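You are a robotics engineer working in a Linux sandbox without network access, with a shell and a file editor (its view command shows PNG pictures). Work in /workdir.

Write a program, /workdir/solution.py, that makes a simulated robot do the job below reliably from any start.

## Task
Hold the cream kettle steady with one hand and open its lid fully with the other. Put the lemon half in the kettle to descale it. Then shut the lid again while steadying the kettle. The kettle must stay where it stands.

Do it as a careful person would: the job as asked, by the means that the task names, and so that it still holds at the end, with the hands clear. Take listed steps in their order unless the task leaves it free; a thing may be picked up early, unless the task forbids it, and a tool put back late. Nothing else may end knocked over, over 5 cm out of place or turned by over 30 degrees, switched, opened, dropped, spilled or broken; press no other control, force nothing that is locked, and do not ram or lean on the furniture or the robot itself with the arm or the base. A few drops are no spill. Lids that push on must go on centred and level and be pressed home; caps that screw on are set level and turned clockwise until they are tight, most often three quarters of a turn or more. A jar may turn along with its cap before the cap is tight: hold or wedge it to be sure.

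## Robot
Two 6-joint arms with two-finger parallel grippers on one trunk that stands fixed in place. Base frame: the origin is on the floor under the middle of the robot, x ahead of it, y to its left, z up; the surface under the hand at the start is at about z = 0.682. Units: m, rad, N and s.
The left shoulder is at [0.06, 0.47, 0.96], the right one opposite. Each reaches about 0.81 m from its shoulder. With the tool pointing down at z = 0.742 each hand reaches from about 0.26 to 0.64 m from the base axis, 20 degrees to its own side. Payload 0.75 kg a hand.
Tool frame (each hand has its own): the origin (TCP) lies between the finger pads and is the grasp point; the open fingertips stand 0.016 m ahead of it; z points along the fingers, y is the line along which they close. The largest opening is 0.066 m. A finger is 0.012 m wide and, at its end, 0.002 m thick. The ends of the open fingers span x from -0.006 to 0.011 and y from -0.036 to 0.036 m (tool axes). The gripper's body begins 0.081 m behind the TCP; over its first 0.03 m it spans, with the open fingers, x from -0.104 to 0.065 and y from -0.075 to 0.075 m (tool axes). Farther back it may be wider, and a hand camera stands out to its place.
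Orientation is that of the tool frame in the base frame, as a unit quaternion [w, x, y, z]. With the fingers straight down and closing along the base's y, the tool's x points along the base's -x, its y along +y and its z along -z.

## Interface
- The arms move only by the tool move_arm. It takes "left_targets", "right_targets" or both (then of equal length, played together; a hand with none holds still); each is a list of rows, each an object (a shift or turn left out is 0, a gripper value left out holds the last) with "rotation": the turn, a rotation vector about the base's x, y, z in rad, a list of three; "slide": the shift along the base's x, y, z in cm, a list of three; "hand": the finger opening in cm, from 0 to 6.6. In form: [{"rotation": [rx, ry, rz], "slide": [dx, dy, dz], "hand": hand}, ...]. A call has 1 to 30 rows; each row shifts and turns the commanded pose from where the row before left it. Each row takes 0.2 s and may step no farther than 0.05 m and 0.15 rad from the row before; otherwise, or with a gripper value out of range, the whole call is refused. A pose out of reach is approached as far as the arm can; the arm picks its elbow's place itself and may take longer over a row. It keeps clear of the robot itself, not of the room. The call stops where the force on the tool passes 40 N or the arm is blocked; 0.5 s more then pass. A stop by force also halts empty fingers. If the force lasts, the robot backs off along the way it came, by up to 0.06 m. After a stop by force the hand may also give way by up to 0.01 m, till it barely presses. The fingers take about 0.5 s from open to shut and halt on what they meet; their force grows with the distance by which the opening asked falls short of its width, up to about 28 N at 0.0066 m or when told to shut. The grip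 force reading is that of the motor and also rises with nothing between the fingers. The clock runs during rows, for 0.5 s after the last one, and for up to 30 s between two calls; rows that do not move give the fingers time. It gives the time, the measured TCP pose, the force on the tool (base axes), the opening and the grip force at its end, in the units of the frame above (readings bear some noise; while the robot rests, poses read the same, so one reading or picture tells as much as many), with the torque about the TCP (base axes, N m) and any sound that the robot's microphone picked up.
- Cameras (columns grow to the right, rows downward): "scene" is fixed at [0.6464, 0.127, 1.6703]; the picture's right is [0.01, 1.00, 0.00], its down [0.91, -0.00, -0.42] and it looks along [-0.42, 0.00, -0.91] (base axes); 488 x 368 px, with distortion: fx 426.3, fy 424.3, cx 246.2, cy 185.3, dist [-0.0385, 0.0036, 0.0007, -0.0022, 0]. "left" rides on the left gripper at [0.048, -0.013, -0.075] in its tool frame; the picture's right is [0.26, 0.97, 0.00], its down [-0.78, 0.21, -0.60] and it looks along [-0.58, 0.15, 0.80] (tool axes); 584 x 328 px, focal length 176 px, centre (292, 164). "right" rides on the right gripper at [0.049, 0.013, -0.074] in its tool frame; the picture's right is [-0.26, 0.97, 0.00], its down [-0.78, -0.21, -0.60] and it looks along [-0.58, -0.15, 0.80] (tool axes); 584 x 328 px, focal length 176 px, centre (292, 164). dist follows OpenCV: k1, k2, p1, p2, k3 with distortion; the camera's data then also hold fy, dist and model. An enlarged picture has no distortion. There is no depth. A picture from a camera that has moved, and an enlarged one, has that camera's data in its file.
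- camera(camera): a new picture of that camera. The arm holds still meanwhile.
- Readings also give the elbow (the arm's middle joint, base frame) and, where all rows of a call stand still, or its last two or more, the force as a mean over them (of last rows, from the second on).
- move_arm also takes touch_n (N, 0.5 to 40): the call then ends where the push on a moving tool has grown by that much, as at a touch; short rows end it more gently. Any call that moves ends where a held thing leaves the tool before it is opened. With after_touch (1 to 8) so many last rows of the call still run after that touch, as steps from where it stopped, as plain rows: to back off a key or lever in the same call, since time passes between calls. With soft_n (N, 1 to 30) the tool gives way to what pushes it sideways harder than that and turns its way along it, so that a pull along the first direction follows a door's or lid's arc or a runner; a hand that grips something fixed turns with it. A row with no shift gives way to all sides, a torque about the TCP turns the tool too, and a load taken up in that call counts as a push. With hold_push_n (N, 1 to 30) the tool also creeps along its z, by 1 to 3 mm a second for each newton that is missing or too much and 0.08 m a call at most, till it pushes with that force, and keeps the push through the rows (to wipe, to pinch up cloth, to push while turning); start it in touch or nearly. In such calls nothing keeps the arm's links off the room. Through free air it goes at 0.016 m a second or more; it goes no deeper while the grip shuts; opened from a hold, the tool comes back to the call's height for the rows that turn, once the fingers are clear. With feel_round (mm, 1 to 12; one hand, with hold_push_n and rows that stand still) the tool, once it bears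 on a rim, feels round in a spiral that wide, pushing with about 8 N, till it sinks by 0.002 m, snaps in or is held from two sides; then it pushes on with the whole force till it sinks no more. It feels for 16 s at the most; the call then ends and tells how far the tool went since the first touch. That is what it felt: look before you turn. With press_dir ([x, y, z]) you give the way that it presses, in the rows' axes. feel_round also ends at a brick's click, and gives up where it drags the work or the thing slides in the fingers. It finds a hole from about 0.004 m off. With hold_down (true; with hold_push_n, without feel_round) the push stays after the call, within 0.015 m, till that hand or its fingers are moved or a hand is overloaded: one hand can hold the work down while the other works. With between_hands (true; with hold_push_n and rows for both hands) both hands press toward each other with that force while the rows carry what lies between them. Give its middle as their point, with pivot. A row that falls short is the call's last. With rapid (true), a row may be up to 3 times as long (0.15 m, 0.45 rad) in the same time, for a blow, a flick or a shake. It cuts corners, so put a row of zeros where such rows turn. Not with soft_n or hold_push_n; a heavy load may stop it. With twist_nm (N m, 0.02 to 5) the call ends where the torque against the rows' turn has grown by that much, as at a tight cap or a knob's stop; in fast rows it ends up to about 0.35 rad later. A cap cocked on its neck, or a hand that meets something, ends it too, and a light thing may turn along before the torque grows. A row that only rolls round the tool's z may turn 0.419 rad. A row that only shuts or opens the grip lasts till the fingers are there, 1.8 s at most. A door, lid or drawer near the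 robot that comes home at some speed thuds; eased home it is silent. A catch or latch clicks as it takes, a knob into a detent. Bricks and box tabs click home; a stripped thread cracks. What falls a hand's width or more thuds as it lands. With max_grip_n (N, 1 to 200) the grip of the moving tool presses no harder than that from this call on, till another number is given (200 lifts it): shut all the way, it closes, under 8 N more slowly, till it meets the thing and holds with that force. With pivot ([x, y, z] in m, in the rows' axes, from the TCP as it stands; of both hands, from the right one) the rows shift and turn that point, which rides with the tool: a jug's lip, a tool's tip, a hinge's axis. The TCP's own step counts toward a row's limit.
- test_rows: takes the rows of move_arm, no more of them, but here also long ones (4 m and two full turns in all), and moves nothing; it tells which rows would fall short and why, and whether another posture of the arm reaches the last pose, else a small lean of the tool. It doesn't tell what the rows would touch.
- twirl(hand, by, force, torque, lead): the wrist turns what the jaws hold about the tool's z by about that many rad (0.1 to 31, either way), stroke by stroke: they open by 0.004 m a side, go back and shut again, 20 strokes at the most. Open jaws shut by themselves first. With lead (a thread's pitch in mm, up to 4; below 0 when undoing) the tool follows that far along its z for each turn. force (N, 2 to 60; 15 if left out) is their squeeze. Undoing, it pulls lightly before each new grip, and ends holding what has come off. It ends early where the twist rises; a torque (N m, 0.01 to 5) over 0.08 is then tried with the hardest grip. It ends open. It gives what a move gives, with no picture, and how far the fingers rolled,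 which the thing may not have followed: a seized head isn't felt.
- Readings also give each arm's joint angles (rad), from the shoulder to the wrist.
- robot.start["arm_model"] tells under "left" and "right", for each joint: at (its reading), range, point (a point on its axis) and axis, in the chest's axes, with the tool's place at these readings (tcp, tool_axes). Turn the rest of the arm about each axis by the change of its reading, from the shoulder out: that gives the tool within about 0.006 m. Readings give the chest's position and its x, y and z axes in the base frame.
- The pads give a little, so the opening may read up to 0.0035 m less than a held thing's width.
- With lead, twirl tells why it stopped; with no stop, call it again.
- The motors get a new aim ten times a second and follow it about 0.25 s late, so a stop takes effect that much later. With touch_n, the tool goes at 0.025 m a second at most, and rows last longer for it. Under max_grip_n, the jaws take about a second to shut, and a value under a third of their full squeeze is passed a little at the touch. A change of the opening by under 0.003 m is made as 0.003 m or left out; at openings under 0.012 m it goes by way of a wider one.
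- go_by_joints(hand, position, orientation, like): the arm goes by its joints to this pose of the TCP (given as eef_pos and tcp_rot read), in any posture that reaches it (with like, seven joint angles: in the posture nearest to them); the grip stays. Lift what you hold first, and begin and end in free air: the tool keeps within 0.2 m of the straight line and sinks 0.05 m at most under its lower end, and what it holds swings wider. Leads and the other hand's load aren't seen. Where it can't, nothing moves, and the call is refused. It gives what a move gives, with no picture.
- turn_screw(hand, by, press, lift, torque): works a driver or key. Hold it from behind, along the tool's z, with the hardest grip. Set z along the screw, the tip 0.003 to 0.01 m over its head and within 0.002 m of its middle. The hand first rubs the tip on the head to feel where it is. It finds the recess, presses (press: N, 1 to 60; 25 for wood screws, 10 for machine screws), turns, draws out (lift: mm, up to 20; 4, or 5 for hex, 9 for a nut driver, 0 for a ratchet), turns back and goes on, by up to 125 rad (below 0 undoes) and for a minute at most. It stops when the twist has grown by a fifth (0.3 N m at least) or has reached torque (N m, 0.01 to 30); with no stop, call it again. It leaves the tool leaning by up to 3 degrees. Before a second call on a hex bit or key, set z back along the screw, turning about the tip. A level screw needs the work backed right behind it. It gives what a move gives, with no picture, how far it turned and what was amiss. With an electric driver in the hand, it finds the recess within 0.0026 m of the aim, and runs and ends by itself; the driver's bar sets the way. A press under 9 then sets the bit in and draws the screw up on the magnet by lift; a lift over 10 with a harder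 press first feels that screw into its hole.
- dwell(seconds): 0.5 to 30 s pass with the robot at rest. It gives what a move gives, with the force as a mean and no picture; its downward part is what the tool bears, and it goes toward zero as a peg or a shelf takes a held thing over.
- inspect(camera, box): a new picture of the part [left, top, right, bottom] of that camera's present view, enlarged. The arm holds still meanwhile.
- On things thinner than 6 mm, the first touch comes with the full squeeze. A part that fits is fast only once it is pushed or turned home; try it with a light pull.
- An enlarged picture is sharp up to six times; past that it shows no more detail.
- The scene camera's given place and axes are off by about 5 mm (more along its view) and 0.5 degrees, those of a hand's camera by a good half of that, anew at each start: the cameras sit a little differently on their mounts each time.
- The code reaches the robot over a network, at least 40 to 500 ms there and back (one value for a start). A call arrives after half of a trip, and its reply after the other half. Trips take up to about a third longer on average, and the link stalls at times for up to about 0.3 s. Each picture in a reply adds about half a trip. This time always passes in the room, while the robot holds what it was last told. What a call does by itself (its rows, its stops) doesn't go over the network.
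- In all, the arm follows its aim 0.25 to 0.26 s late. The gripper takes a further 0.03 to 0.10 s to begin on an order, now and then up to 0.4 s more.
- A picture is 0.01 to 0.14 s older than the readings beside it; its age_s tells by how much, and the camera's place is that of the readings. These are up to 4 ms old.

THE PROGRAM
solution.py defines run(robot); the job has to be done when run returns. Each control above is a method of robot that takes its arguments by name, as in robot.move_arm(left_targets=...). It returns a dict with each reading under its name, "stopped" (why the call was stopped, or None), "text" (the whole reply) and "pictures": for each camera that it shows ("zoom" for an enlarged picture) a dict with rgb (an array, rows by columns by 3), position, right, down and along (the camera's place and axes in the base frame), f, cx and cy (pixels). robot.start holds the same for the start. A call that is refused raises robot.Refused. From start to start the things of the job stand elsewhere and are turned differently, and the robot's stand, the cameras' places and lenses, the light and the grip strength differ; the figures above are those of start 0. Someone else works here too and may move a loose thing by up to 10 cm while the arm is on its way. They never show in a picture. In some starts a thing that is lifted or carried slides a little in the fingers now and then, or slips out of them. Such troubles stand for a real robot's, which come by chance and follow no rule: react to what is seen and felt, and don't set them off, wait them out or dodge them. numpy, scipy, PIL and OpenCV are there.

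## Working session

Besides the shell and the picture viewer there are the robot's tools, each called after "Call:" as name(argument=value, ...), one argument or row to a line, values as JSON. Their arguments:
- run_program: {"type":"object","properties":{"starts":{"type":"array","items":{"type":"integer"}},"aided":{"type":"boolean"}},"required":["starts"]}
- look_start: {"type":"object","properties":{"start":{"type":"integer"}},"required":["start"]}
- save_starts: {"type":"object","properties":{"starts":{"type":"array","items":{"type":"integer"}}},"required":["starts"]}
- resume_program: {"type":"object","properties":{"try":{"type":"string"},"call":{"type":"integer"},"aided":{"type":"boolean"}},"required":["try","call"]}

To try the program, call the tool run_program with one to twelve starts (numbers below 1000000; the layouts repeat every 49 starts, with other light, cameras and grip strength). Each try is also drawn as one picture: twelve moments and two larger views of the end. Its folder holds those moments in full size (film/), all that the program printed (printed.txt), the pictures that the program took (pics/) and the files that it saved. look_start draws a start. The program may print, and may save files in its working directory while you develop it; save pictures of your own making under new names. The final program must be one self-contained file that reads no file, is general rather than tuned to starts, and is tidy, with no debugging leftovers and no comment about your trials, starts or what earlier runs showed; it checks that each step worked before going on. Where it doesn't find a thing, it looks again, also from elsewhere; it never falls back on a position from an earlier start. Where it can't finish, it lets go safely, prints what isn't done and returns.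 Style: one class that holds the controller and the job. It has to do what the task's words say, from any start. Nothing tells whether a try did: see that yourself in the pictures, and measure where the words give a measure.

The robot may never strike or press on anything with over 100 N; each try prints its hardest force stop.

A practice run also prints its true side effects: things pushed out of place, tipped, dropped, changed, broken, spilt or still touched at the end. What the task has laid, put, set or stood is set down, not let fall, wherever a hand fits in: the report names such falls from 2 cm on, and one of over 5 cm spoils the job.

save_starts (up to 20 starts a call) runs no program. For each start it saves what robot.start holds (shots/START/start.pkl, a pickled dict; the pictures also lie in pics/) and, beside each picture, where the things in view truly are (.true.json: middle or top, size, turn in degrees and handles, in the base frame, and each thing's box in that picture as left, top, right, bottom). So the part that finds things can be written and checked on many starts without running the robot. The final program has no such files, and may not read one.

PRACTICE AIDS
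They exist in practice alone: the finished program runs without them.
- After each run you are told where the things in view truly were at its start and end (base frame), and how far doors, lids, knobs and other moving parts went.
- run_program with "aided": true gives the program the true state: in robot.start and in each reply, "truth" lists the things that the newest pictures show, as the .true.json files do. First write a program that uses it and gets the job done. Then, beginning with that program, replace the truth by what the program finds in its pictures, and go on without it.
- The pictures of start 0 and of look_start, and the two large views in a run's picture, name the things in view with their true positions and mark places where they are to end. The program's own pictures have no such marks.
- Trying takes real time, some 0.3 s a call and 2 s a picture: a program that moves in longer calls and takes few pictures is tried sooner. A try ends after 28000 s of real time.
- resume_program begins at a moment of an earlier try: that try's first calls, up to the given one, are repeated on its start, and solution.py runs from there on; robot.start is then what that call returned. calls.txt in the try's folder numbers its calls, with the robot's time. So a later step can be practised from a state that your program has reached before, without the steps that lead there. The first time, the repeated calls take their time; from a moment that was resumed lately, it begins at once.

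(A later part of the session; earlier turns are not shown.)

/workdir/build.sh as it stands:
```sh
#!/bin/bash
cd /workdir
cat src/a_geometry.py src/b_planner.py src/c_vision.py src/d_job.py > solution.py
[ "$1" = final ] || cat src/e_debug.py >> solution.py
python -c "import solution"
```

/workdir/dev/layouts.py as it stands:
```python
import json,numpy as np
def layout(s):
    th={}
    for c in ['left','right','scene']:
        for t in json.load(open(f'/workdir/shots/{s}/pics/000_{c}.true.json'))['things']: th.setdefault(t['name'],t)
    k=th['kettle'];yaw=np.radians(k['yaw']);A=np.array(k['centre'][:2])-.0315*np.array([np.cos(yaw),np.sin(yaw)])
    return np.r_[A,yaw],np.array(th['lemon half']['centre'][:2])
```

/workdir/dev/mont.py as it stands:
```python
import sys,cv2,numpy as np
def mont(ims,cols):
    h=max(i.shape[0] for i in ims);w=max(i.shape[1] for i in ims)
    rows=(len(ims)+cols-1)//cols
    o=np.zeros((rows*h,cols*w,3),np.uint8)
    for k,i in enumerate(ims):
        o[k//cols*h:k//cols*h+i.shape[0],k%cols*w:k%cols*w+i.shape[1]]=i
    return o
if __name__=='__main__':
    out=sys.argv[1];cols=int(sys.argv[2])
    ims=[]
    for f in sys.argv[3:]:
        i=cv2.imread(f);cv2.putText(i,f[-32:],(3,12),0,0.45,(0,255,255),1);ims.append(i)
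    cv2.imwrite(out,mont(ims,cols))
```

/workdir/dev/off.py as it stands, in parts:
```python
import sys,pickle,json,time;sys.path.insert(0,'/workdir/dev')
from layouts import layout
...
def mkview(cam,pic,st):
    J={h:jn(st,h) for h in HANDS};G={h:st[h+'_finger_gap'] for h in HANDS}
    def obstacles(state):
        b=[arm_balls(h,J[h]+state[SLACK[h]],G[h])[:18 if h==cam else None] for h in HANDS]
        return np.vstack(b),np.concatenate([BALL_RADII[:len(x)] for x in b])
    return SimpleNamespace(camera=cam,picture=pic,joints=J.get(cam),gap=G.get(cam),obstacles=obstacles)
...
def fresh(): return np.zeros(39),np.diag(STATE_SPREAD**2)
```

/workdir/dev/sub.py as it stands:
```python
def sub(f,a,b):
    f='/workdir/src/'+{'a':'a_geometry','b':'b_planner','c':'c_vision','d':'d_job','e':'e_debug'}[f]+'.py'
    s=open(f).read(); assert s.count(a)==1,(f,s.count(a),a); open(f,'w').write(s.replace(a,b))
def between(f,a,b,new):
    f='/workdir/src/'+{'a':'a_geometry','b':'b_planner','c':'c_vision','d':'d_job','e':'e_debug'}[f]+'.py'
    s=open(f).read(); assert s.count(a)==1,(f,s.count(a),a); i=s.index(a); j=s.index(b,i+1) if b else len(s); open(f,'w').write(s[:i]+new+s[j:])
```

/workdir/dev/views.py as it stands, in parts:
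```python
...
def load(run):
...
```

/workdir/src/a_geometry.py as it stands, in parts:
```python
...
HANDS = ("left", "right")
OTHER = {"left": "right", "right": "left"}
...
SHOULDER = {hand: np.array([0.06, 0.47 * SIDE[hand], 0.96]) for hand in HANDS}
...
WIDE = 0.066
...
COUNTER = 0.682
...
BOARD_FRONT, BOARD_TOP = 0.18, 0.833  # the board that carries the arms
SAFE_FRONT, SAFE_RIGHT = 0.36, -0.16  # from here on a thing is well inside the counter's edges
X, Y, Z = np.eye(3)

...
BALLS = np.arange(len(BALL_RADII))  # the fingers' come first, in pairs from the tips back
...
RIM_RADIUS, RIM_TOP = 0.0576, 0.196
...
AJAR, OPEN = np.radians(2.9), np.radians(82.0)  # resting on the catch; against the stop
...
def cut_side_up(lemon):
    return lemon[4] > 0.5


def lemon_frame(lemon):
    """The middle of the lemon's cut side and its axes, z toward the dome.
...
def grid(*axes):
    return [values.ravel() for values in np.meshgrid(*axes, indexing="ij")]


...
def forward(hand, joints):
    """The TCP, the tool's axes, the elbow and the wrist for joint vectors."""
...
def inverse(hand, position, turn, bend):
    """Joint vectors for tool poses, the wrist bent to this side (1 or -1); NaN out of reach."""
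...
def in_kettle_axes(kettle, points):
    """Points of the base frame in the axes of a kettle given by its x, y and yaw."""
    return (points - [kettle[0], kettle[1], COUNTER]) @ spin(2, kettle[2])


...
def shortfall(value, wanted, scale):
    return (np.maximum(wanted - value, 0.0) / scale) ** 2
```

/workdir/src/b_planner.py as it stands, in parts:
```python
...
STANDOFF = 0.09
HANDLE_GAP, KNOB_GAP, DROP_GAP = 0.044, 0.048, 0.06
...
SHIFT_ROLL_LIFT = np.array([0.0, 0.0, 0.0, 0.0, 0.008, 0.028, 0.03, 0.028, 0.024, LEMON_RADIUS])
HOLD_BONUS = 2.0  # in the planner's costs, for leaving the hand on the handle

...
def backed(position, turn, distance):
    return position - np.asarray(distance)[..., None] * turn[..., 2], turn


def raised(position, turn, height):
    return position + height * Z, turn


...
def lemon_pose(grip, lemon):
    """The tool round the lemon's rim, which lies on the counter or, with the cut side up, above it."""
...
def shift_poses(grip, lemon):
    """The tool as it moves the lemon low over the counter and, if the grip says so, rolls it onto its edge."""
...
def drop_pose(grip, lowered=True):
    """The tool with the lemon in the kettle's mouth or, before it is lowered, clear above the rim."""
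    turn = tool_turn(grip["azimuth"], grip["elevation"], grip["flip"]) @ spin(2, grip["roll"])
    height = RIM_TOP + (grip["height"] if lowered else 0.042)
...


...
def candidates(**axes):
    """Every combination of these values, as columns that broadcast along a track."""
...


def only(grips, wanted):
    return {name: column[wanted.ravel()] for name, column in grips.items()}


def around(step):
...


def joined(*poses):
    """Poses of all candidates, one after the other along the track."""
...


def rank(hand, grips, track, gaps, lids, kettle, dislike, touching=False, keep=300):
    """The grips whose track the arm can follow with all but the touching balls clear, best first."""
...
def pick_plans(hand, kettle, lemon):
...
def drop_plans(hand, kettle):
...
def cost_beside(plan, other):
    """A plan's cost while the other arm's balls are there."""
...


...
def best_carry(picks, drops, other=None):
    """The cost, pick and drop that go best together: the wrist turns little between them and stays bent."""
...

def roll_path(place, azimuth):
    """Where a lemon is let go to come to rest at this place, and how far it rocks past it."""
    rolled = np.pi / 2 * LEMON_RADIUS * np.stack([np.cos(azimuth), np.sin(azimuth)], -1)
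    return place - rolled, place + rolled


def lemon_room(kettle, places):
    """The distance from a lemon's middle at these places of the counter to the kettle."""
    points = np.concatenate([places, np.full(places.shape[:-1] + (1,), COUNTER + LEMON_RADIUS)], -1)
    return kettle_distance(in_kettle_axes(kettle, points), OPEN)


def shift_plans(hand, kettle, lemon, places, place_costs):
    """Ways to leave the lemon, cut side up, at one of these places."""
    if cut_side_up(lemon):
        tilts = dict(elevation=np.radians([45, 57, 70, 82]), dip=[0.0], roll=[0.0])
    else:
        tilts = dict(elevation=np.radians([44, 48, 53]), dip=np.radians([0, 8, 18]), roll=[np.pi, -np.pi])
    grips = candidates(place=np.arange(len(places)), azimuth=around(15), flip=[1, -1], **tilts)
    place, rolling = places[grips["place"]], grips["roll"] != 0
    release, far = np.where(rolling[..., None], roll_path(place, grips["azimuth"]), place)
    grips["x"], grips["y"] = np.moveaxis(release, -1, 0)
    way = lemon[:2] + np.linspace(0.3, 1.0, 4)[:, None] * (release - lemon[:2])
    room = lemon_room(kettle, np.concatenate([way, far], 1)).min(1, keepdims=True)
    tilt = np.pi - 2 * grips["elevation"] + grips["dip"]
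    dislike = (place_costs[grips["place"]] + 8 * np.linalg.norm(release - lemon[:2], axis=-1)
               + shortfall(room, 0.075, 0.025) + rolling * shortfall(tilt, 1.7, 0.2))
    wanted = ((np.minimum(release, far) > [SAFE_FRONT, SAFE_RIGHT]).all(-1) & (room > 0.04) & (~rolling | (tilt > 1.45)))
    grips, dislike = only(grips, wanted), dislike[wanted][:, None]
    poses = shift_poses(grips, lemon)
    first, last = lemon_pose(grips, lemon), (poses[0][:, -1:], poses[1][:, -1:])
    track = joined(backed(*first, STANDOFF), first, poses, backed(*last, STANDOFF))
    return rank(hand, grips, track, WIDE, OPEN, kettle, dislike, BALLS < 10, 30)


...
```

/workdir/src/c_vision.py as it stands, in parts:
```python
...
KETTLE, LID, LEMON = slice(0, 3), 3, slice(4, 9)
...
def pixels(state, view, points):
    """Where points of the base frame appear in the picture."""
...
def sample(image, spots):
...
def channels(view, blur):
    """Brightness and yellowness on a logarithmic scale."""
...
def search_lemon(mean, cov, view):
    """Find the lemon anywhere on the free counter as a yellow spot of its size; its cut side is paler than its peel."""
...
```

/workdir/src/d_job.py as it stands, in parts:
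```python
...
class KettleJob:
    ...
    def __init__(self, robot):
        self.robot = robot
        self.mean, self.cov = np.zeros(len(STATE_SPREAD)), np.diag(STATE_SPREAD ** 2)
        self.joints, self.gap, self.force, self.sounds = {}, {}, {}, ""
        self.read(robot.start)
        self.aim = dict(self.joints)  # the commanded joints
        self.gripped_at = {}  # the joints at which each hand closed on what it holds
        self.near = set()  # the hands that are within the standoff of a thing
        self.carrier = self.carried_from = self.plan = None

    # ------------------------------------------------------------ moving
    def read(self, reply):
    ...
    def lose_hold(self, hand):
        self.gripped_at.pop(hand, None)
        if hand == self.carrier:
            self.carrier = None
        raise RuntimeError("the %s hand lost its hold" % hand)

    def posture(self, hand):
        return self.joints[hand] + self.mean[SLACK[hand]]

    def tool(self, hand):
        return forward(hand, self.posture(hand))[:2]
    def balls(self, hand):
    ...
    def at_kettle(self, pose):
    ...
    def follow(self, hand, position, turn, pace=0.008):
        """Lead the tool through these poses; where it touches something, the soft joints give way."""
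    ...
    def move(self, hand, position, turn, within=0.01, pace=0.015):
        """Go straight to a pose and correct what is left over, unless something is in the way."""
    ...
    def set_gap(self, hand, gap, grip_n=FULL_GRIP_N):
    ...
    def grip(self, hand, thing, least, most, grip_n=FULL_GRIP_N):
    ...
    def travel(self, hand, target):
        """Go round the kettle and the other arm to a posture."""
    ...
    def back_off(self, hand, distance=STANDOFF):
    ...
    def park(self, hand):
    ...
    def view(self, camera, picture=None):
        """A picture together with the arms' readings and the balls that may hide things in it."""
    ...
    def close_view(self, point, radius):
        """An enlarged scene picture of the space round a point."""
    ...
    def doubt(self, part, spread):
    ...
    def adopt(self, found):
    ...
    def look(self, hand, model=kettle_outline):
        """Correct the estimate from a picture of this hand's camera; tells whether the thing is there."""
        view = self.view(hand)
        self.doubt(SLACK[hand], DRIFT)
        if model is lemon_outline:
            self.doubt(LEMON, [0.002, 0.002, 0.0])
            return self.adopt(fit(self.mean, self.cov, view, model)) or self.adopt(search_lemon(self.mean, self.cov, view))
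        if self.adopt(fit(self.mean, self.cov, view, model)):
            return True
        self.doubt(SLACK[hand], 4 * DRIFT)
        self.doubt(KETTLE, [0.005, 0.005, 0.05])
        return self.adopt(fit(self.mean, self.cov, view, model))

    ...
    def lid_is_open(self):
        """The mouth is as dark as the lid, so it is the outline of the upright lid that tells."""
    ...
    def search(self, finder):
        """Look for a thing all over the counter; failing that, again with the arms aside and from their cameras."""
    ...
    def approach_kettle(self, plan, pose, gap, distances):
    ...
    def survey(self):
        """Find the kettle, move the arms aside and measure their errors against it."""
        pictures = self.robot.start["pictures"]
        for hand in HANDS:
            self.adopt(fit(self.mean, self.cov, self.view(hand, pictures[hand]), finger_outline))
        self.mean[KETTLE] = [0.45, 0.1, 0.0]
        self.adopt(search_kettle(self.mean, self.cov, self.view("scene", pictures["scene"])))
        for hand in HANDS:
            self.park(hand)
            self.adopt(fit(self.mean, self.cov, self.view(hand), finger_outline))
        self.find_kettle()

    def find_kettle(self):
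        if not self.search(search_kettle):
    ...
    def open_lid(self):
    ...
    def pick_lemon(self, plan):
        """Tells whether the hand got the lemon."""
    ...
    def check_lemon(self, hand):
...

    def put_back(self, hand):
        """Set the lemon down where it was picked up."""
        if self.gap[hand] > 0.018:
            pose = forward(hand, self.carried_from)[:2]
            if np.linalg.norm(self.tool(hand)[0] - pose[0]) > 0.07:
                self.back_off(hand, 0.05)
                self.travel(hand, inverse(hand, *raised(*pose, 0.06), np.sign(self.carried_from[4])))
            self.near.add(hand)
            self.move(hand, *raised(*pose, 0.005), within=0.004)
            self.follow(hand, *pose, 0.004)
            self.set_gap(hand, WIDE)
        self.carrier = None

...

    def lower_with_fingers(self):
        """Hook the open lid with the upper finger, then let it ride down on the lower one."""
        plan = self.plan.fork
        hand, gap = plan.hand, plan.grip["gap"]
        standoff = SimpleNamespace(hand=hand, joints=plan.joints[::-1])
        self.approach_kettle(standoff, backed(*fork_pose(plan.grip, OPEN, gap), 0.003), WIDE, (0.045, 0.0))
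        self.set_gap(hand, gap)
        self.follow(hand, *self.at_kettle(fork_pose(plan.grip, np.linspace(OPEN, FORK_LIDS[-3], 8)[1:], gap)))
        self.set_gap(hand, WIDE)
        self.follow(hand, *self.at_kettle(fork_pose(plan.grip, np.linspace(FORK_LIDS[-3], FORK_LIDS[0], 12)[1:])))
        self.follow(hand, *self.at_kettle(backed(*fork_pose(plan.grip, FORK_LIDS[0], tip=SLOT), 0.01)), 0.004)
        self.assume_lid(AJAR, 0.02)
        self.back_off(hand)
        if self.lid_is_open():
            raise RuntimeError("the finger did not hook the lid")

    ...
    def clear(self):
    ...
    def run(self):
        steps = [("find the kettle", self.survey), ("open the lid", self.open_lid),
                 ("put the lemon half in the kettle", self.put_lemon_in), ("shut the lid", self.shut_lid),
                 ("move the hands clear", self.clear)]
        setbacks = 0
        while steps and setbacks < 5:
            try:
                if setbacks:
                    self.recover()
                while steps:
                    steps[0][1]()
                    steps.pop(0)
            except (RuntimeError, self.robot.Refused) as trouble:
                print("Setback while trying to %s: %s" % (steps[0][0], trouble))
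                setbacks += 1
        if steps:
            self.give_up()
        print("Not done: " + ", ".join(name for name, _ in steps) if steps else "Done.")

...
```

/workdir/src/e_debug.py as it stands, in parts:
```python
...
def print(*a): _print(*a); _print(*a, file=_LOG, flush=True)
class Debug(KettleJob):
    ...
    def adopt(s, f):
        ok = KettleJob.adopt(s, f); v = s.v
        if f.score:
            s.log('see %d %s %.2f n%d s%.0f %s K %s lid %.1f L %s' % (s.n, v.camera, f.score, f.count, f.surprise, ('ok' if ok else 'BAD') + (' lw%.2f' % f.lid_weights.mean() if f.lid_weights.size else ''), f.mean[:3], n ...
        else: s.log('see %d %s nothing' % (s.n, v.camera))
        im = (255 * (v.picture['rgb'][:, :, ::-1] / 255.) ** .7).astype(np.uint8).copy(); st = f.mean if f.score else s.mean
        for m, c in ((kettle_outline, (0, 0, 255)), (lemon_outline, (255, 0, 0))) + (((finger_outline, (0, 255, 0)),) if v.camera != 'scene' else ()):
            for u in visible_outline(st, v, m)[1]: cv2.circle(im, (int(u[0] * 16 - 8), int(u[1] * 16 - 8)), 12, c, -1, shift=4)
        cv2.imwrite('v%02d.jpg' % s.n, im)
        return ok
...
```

```bash
cd /workdir && python - <<'EOF'
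import sys;sys.path.insert(0,'dev')
from sub import *
sub('a','SAFE_FRONT, SAFE_RIGHT = 0.36, -0.16  # from here on a thing is well inside the counter\'s edges\n','')
between('b','def roll_path','def lemon_room','')
sub('b','HOLD_BONUS = 2.0','ROLLS, ROCKS = 0.03, 0.05  # how far a lemon set on its edge rolls: to its rest, and at the most\nHOLD_BONUS = 2.0')
between('b','def shift_plans',None,'''def shift_plans(hand, kettle, lemon, corner, places, place_costs):
    """Ways to leave the lemon, cut side up, at one of these places and away from the counter's corner."""
    if cut_side_up(lemon):
        tilts = dict(elevation=np.radians([45, 57, 70, 82]), dip=[0.0], roll=[0.0])
    else:
        tilts = dict(elevation=np.radians([44, 48, 53]), dip=np.radians([0, 8, 18]), roll=[np.pi, -np.pi])
    grips = candidates(place=np.arange(len(places)), azimuth=around(15), flip=[1, -1], **tilts)
    rolling = grips["roll"] != 0
    heading = rolling[..., None] * np.stack([np.cos(grips["azimuth"]), np.sin(grips["azimuth"])], -1)
    release = places[grips["place"]] - ROLLS * heading
    grips["x"], grips["y"] = np.moveaxis(release, -1, 0)
    way = lemon[:2] + np.linspace(0.3, 1.0, 4)[:, None] * (release - lemon[:2])
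    room = lemon_room(kettle, np.concatenate([way, release + ROCKS * heading], 1)).min(1, keepdims=True)
    margin = (np.minimum(release, release + ROCKS * heading) - corner).min(-1)
    tilt = np.pi - 2 * grips["elevation"] + grips["dip"]
    dislike = (place_costs[grips["place"]] + 8 * np.linalg.norm(release - lemon[:2], axis=-1)
               + shortfall(room, 0.075, 0.025) + shortfall(margin, 0.09, 0.025) + rolling * shortfall(tilt, 1.7, 0.2))
    wanted = (margin > 0.035) & (room > 0.038) & (~rolling | (tilt > 1.45))
    grips, dislike = only(grips, wanted), dislike[wanted][:, None]
    poses = shift_poses(grips, lemon)
    first, last = lemon_pose(grips, lemon), (poses[0][:, -1:], poses[1][:, -1:])
    track = joined(backed(*first, STANDOFF), first, poses, backed(*last, STANDOFF))
    return rank(hand, grips, track, WIDE, OPEN, kettle, dislike, BALLS < 10, 30)


def plan_lemon(kettle, lemon, corner, holder, holder_balls):
    """The next move of the lemon: into the kettle, or first to a place where it lies well for that.

    Lying on its cut side, the lemon can be pinched only by the very fingertips, so it is turned over
    before it is lifted high, wherever there is room for that.
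    """
    drops = {hand: drop_plans(hand, kettle) for hand in HANDS}

    def best_way_in(lying):
        picks = {hand: pick_plans(hand, kettle, lying) for hand in HANDS}
        options = [best_carry(picks[hand], drops[hand]) + (False,) for hand in HANDS]
        if holder:
            cost, pick, drop = best_carry(picks[OTHER[holder]], drops[OTHER[holder]], holder_balls)
            options.append((cost - HOLD_BONUS, pick, drop, True))
        return min(options, key=lambda option: option[0])

    direct = best_way_in(lemon)
    options = [(direct[0] + 40.0 * (not cut_side_up(lemon)),) + direct[1:]]
    if options[0][0] > 8.0:
        places = np.stack(grid(np.arange(corner[0] + 0.05, 0.53, 0.03), np.arange(corner[1] + 0.05, 0.1, 0.03)), 1)
        places = places[lemon_room(kettle, places) > 0.048]
        costs = 6.0 + np.array([best_way_in(np.r_[place, 0.0, 0.0, 1.0])[0] for place in places])
        if not cut_side_up(lemon):
            costs = np.minimum(costs, 25.0)
        for hand in HANDS:
            for plan in shift_plans(hand, kettle, lemon, corner, places[np.isfinite(costs)], costs[np.isfinite(costs)]):
                options.append((plan.cost, plan, None, False))
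                if holder == OTHER[hand]:
                    options.append((cost_beside(plan, holder_balls) - HOLD_BONUS, plan, None, True))
    cost, pick, drop, holding = min(options, key=lambda option: option[0])
    return SimpleNamespace(pick=pick, drop=drop, holding=holding) if np.isfinite(cost) else None


''')
s=open('src/c_vision.py').read()
s+='''def counter_corner(mean, view):
    """The x of the counter's front edge and the y of its right one: the innermost long, straight lines."""
    image, corner = channels(view, 0.8), []
    for order, across, along in ((1, np.arange(0.2, 0.345, 0.002), np.arange(-0.17, 0.33, 0.004)),
                                 (-1, np.arange(-0.37, -0.17, 0.002), np.arange(0.34, 0.6, 0.004))):
        strip = np.stack(np.meshgrid(across, along, indexing="ij")[::order], -1)
        strip = sample(image, pixels(mean, view, np.insert(strip, 2, COUNTER, axis=-1)))
        steps = np.linalg.norm(strip[4:] - strip[:-4], axis=-1) * (strip[4:, :, 0] * strip[:-4, :, 0] > 0)
        strength = np.median(steps, axis=1)
        lines = across[2:-2][strength > max(0.7 * strength.max(), 0.08)]
        corner.append(lines.max() if len(lines) else across[-1])
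    return np.array(corner)


'''
open('src/c_vision.py','w').write(s)
EOF
cat > dev/lplans.py <<'EOF'
from off import *
def g(p):
    if p is None: return '-'
    d=np.linalg.norm(forward(p.hand,p.joints)[3]-SHOULDER[p.hand],axis=1).max()
    return p.hand[0].upper()+'%.1f['%p.cost+','.join(f'{np.degrees(v):.0f}' if k in('azimuth','elevation','dip','roll') else f'{v*1000:.0f}' if k in('x','y','height','ahead','shy') else f'{v:g}' for k,v in p.grip.items() if k!='place')+']%.0f'%(d*1000)
def corner(s):
    st=pickle.load(open(f'/workdir/shots/{s}/start.pkl','rb'));return counter_corner(fresh()[0],mkview('scene',st['pictures']['scene'],st))
if __name__=='__main__':
  for s in (range(49) if len(sys.argv)<2 else map(int,sys.argv[1:])):
    k,l=layout(s);t=time.time();C=corner(s);o=f'{s} {np.degrees(k[2]):.0f} {C} ';l=np.r_[l,0,0,0]
    for _ in range(4):
        P=plan_lemon(k,l,C,None,None)
        if not P: o+='NONE';break
        p=P.pick;o+=g(p)+' '
        if P.drop: o+=('' if l[4] else 'DIRECT ')+g(P.drop);break
        l=np.r_[np.array([p.grip['x'],p.grip['y']])+ROLLS*(p.grip['roll']!=0)*np.array([np.cos(p.grip['azimuth']),np.sin(p.grip['azimuth'])]),0,0,1]
    print(o,'%.0fs'%(time.time()-t),flush=True)
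EOF
(python dev/lplans.py $(seq 0 24) > /tmp/l0.txt & python dev/lplans.py $(seq 25 48) > /tmp/l1.txt; wait); cat /tmp/l0.txt /tmp/l1.txt
```

```text
0 -147 [ 0.278 -0.196] R11.6[270,1,44,0,-180,358,-26]515 L1.4[120,65,1]529 L0.8[230,57,1,0,8,3,0]487 4s
1 3 [ 0.33 -0.31] R8.8[180,1,44,0,180,470,-200]393 R0.1[160,65,1]432 R1.5[210,35,1,12,8,3,0]522 4s
2 -18 [ 0.262 -0.304] R10.0[270,1,44,0,-180,342,-14]433 L0.8[140,65,1]517 L0.5[180,57,1,0,8,3,0]519 7s
3 16 [ 0.266 -0.248] R9.7[270,1,44,0,-180,346,12]454 L0.5[150,65,1]502 L0.6[160,57,1,0,8,3,0]510 6s
4 -53 [ 0.272 -0.216] R9.4[195,-1,48,8,180,411,-38]462 L1.5[150,57,1]525 L0.8[230,57,1,0,8,3,0]390 4s
5 84 [ 0.324 -0.252] R8.8[180,1,44,0,180,524,-172]468 R0.1[220,75,1]482 R1.2[150,57,1,0,8,3,0]533 5s
6 -89 [ 0.332 -0.198] R10.6[270,-1,48,8,-180,412,2]495 L1.7[120,65,1]534 L0.7[210,57,1,0,8,3,0]403 3s
7 173 [ 0.316 -0.204] R12.5[270,1,44,0,-180,396,-64]438 R0.1[280,65,1]464 R4.8[100,25,1,12,18,12,0]543 6s
8 22 [ 0.27  -0.266] R8.6[195,1,44,0,180,439,-88]455 R0.1[180,65,1]466 R1.3[190,35,1,12,8,3,0]518 5s
9 -77 [ 0.266 -0.212] R9.5[270,1,44,0,-180,376,18]478 L0.7[90,65,1]516 L0.5[190,57,1,0,8,3,0]504 5s
10 98 [ 0.266 -0.286] R8.7[255,1,44,0,-180,474,-87]460 R0.3[260,65,1]484 R1.4[170,35,1,12,8,3,0]522 8s
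11 1 [ 0.274 -0.256] R8.6[180,1,44,0,180,474,-146]434 R0.1[170,65,1]461 R1.7[210,35,1,12,8,3,0]530 4s
12 178 [ 0.266 -0.346] R17.7[180,1,44,0,180,526,-176]469 R0.2[260,65,1]479 R9.9[90,15,1,12,18,12,0]565 12s
13 7 [ 0.276 -0.302] R8.9[255,-1,53,18,-180,514,-163]499 R0.2[170,65,1]474 R1.2[200,35,1,12,8,3,0]502 5s
14 -4 [ 0.228 -0.298] R7.3[180,1,44,0,180,458,-188]405 R0.0[190,85,1]454 R0.8[230,57,1,0,8,3,0]510 5s
15 -124 [ 0.274 -0.25 ] R14.0[270,1,44,0,-180,324,-50]461 L1.9[140,57,1]523 L1.1[200,57,-1,0,8,3,0]498 5s
16 80 [ 0.266 -0.172] R10.5[270,1,44,0,-180,346,-32]423 R0.3[280,57,1]439 R3.3[170,25,1,12,8,12,0]533 6s
17 -29 [ 0.316 -0.264] R10.1[255,1,44,0,-180,434,-125]424 R0.1[170,65,1]443 R3.0[240,25,1,12,8,12,0]532 4s
18 -155 [ 0.274 -0.214] R10.6[270,1,44,0,-180,354,-14]441 L1.0[100,65,1]522 L1.4[240,45,1,12,8,3,0]514 5s
19 -95 [ 0.222 -0.312] R13.1[120,-1,48,8,180,347,-228]482 R0.1[150,65,1]376 R5.6[260,15,1,24,8,12,0]538 7s
20 -5 [ 0.322 -0.25 ] R11.6[270,-1,53,18,-180,402,-20]486 L2.4[150,57,1]537 L0.4[180,57,1,0,8,3,0]431 3s
21 -163 [ 0.282 -0.262] R12.4[195,-1,48,8,180,421,6]518 L0.6[150,65,1]510 L2.1[240,35,-1,12,8,3,0]527 5s
22 -154 [ 0.286 -0.196] R12.2[195,-1,48,8,180,425,-18]526 L1.2[140,65,1]527 L0.8[230,57,1,0,8,3,0]492 4s
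23 75 [ 0.27  -0.202] R8.9[180,-1,48,8,180,440,-92]461 R0.2[180,65,1]470 R1.6[140,35,1,12,8,3,0]529 4s
24 173 [ 0.272 -0.308] R10.3[255,1,44,0,-180,420,-139]395 R0.1[280,65,1]434 R3.5[110,25,1,12,8,12,0]540 7s
25 -13 [ 0.286 -0.254] R8.9[270,1,44,0,-180,366,6]463 L0.7[150,65,1]516 L0.4[180,57,1,0,8,3,0]451 5s
26 -88 [ 0.276 -0.25 ] R9.8[270,1,44,0,-180,356,-20]438 L1.2[150,57,1]517 L0.9[180,70,-1,0,8,3,0]466 4s
27 -48 [ 0.276 -0.186] R9.7[270,1,44,0,-180,356,-16]441 L1.1[100,65,1]524 L0.6[170,57,1,0,8,3,0]408 3s
28 -44 [ 0.274 -0.308] R9.0[180,1,44,0,180,474,-198]397 R0.1[160,65,1]436 R2.0[240,35,1,12,8,3,0]536 5s
29 -93 [ 0.276 -0.282] R12.6[270,1,44,0,-180,326,-52]396 L1.9[110,65,1]537 L0.7[220,57,1,0,8,3,0]483 5s
30 97 [ 0.256 -0.252] R7.6[270,1,44,0,-180,366,-112]388 R0.0[240,85,1]438 R1.0[150,57,1,0,8,3,0]528 8s
31 -67 [ 0.274 -0.256] R11.2[270,1,44,0,-180,354,-56]415 L2.8[140,57,1]540 L0.8[230,57,1,0,8,3,0]425 4s
32 15 [ 0.274 -0.192] R9.1[270,1,44,0,-180,354,-22]435 L1.2[150,57,1]518 L0.4[180,57,1,0,8,3,0]503 4s
33 -2 [ 0.282 -0.294] R7.8[270,1,44,0,-180,392,-154]388 R0.0[220,85,1]427 R0.7[230,57,1,0,8,3,0]512 5s
34 -90 [ 0.272 -0.186] R9.5[270,1,44,0,-180,352,14]460 L0.5[90,65,1]505 L0.6[200,57,1,0,8,3,0]435 4s
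35 -4 [ 0.266 -0.196] R8.7[270,1,44,0,-180,376,4]471 L0.8[140,65,1]517 L0.5[170,57,1,0,8,3,0]513 5s
36 152 [ 0.27  -0.204] R14.7[255,1,44,0,-180,478,-65]495 R0.6[260,57,1]485 R6.0[110,15,1,24,8,12,0]554 6s
37 -97 [ 0.278 -0.246] R9.5[270,1,44,0,-180,358,14]463 L0.5[90,65,1]508 L0.5[190,57,1,0,8,3,0]507 4s
38 101 [ 0.324 -0.246] R13.3[240,1,44,0,180,509,-110]508 R0.5[260,57,1]483 R3.1[150,15,1,24,8,3,0]523 5s
39 5 [ 0.26  -0.232] R9.2[270,1,44,0,-180,340,-2]469 L0.6[150,65,1]512 L0.6[160,57,1,0,8,3,0]397 5s
40 -97 [ 0.33  -0.184] R20.6[270,-1,48,18,-180,380,-44]516 L5.5[150,44,1]526 L1.0[180,70,-1,0,8,3,0]519 3s
41 106 [ 0.274 -0.3  ] R8.0[255,1,44,0,-180,452,-161]408 R0.1[270,65,1]439 R1.2[150,35,1,12,8,3,0]500 6s
42 -76 [ 0.33  -0.246] R11.9[270,1,44,0,-180,410,-16]479 L2.8[150,57,-1]535 L0.4[180,57,1,0,8,3,0]436 3s
43 98 [ 0.282 -0.256] R9.9[255,1,44,0,-180,430,-117]408 R0.1[170,65,1]446 R2.9[110,25,1,12,8,12,0]526 6s
44 -10 [ 0.27  -0.204] R12.7[270,1,44,0,-180,470,-64]497 R0.4[190,65,1]495 R2.5[230,35,1,12,8,3,0]541 4s
45 22 [ 0.27  -0.266] R8.2[270,1,44,0,-180,380,-126]392 R0.1[170,75,1]426 R1.2[190,45,1,12,8,3,0]517 5s
46 25 [ 0.282 -0.312] R7.9[180,1,44,0,180,512,-172]473 R0.1[180,75,1]482 R0.4[180,57,1,0,8,3,0]502 5s
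47 -39 [ 0.274 -0.26 ] R11.9[180,-1,48,8,180,414,-60]486 L2.4[150,57,1]538 L0.7[210,57,1,0,8,3,0]437 5s
48 139 [ 0.32  -0.192] R13.6[180,-1,48,8,180,460,-112]454 R0.3[270,57,1]456 R5.8[120,15,1,24,8,12,0]552 5s
```

```bash
cd /workdir && grep -h "heard\|thud" runs/019_*/printed.txt runs/019_*/calls.txt 2>/dev/null | cut -c1-150 | sort | uniq -c | sort -rn | head -20; python - <<'EOF'
import sys;sys.path.insert(0,'/workdir/dev')
from sub import *
sub('d','''        self.carrier = self.carried_from = self.plan = None
''','''        self.carrier = self.carried_from = None  # the hand that has the lemon, and its joints at the pick
        self.left_over_mouth = False  # whether the lemon last left the fingers above the open kettle
        self.plan = self.overview = None
''')
sub('d','''        if hand == self.carrier:
            self.carrier = None
        raise RuntimeError("the %s hand lost its hold" % hand)
''','''        if hand == self.carrier:
            self.part_with_lemon()
        raise RuntimeError("the %s hand lost its hold" % hand)

    def part_with_lemon(self):
        place = in_kettle_axes(self.mean[KETTLE], self.tool(self.carrier)[0])
        self.carrier, self.left_over_mouth = None, np.linalg.norm(place[:2]) < RIM_RADIUS + 0.015
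''')
sub('d','''            self.doubt(LEMON, [0.002, 0.002, 0.0])
''','''            self.doubt(LEMON, [0.002, 0.002] + [0.15 * cut_side_up(self.mean[LEMON])] * 2 + [0.0])
''')
sub('d','''        self.find_kettle()

    def find_kettle''','''        self.overview = self.view("scene")
        self.find_kettle()

    def find_kettle''')
between('d','    def put_back(self','    def lower_with_fingers','''    def release_lemon(self, gap):
        hand = self.carrier
        self.part_with_lemon()
        self.set_gap(hand, gap)

    def put_back(self, hand):
        """Set the lemon down where it was picked up."""
        if self.gap[hand] < 0.018:
            return self.part_with_lemon()
        pose = forward(hand, self.carried_from)[:2]
        if np.linalg.norm(self.tool(hand)[0] - pose[0]) > 0.07:
            self.back_off(hand, 0.05)
            self.travel(hand, inverse(hand, *raised(*pose, 0.06), np.sign(self.carried_from[4])))
        self.near.add(hand)
        self.move(hand, *raised(*pose, 0.005), within=0.004)
        self.follow(hand, *pose, 0.004)
        self.release_lemon(WIDE)

    def shift_lemon(self, plan):
        """Leave the lemon where it is easy to take; set on its edge, it rolls onto its peel."""
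        hand = plan.hand
        positions, turns = shift_poses(plan.grip, self.mean[LEMON])
        self.follow(hand, positions[:-1], turns[:-1], 0.015)
        self.check_lemon(hand)
        self.follow(hand, positions[-1], turns[-1], 0.004)
        self.release_lemon(WIDE)

    def drop_lemon(self, plan):
        hand = plan.hand
        self.move(hand, *raised(*self.tool(hand), 0.06))
        self.near.discard(hand)
        self.check_lemon(hand)
        self.approach_kettle(plan, drop_pose(plan.grip, False), None, (0.04, 0.0))
        self.check_lemon(hand)
        self.look(hand)
        self.move(hand, *self.at_kettle(drop_pose(plan.grip)), within=0.003, pace=0.008)
        self.check_lemon(hand)
        self.release_lemon(DROP_GAP)
        self.read(self.robot.dwell(seconds=0.5))
        self.move(hand, *self.at_kettle(drop_pose(plan.grip, False)), within=0.004)

    def move_lemon(self):
        """Take the lemon into the kettle or to a better place; tells whether it was let go in the kettle's mouth."""
        holder = self.plan.hold.hand
        plan = plan_lemon(self.mean[KETTLE], self.mean[LEMON], counter_corner(self.mean, self.overview),
                          holder if holder in self.gripped_at else None, self.balls(holder))
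        if plan is None:
            raise RuntimeError("the lemon is out of reach")
        hand, dropped = plan.pick.hand, False
        if not plan.holding:
            self.clear()
        if not self.lid_is_open():
            self.open_lid()
        elif self.pick_lemon(plan.pick):
            try:
                if plan.drop:
                    self.drop_lemon(plan.drop)
                    dropped = True
                else:
                    self.shift_lemon(plan.pick)
            except RuntimeError as trouble:
                if self.carrier:
                    raise
                print("Setback with the lemon: %s" % trouble)
        if hand not in self.gripped_at:
            self.park(hand)
        return dropped

    def put_lemon_in(self):
        """The water hides the lemon: it is in once it has left the fingers over the mouth and is not on the counter."""
        for _ in range(14):
            if not self.search(search_lemon):
                if self.left_over_mouth:
                    return
                raise RuntimeError("the lemon was not found")
            self.adopt(search_lemon(self.mean, self.cov, self.close_view(lemon_frame(self.mean[LEMON])[0], 0.08)))
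            if self.move_lemon() and not self.adopt(search_lemon(self.mean, self.cov, self.view("scene"))):
                return
        raise RuntimeError("no hand could take the lemon to the kettle")

''')
sub('d','setbacks < 5','setbacks < 6')
sub('e','f.mean[4:7])','f.mean[4:9])')
EOF
./build.sh
```

```text
      1   340    !! None ['heard: click'] {'left': 21, 'right': 13}
      1   234    !! None ['heard: click'] {'left': 14, 'right': 19}
      1   210    !! None ['heard: click'] {'left': 19, 'right': 14}
      1   196    !! None ['heard: click'] {'left': 29, 'right': 13}
      1   194  !! stopped (right hand): the held thing left the tool; the commanded pose is now the measured one ['heard: thud'] {'left': 1, 'right': 18}
      1   169    !! None ['heard: click'] {'left': 14, 'right': 18}
      1   125   !! stopped (right hand): the held thing left the tool; the commanded pose is now the measured one ['heard: thud'] {'left': 5, 'right': 7}
      1    90   !! stopped (right hand): the held thing left the tool; the commanded pose is now the measured one ['heard: thud'] {'left': 2, 'right': 10}
```

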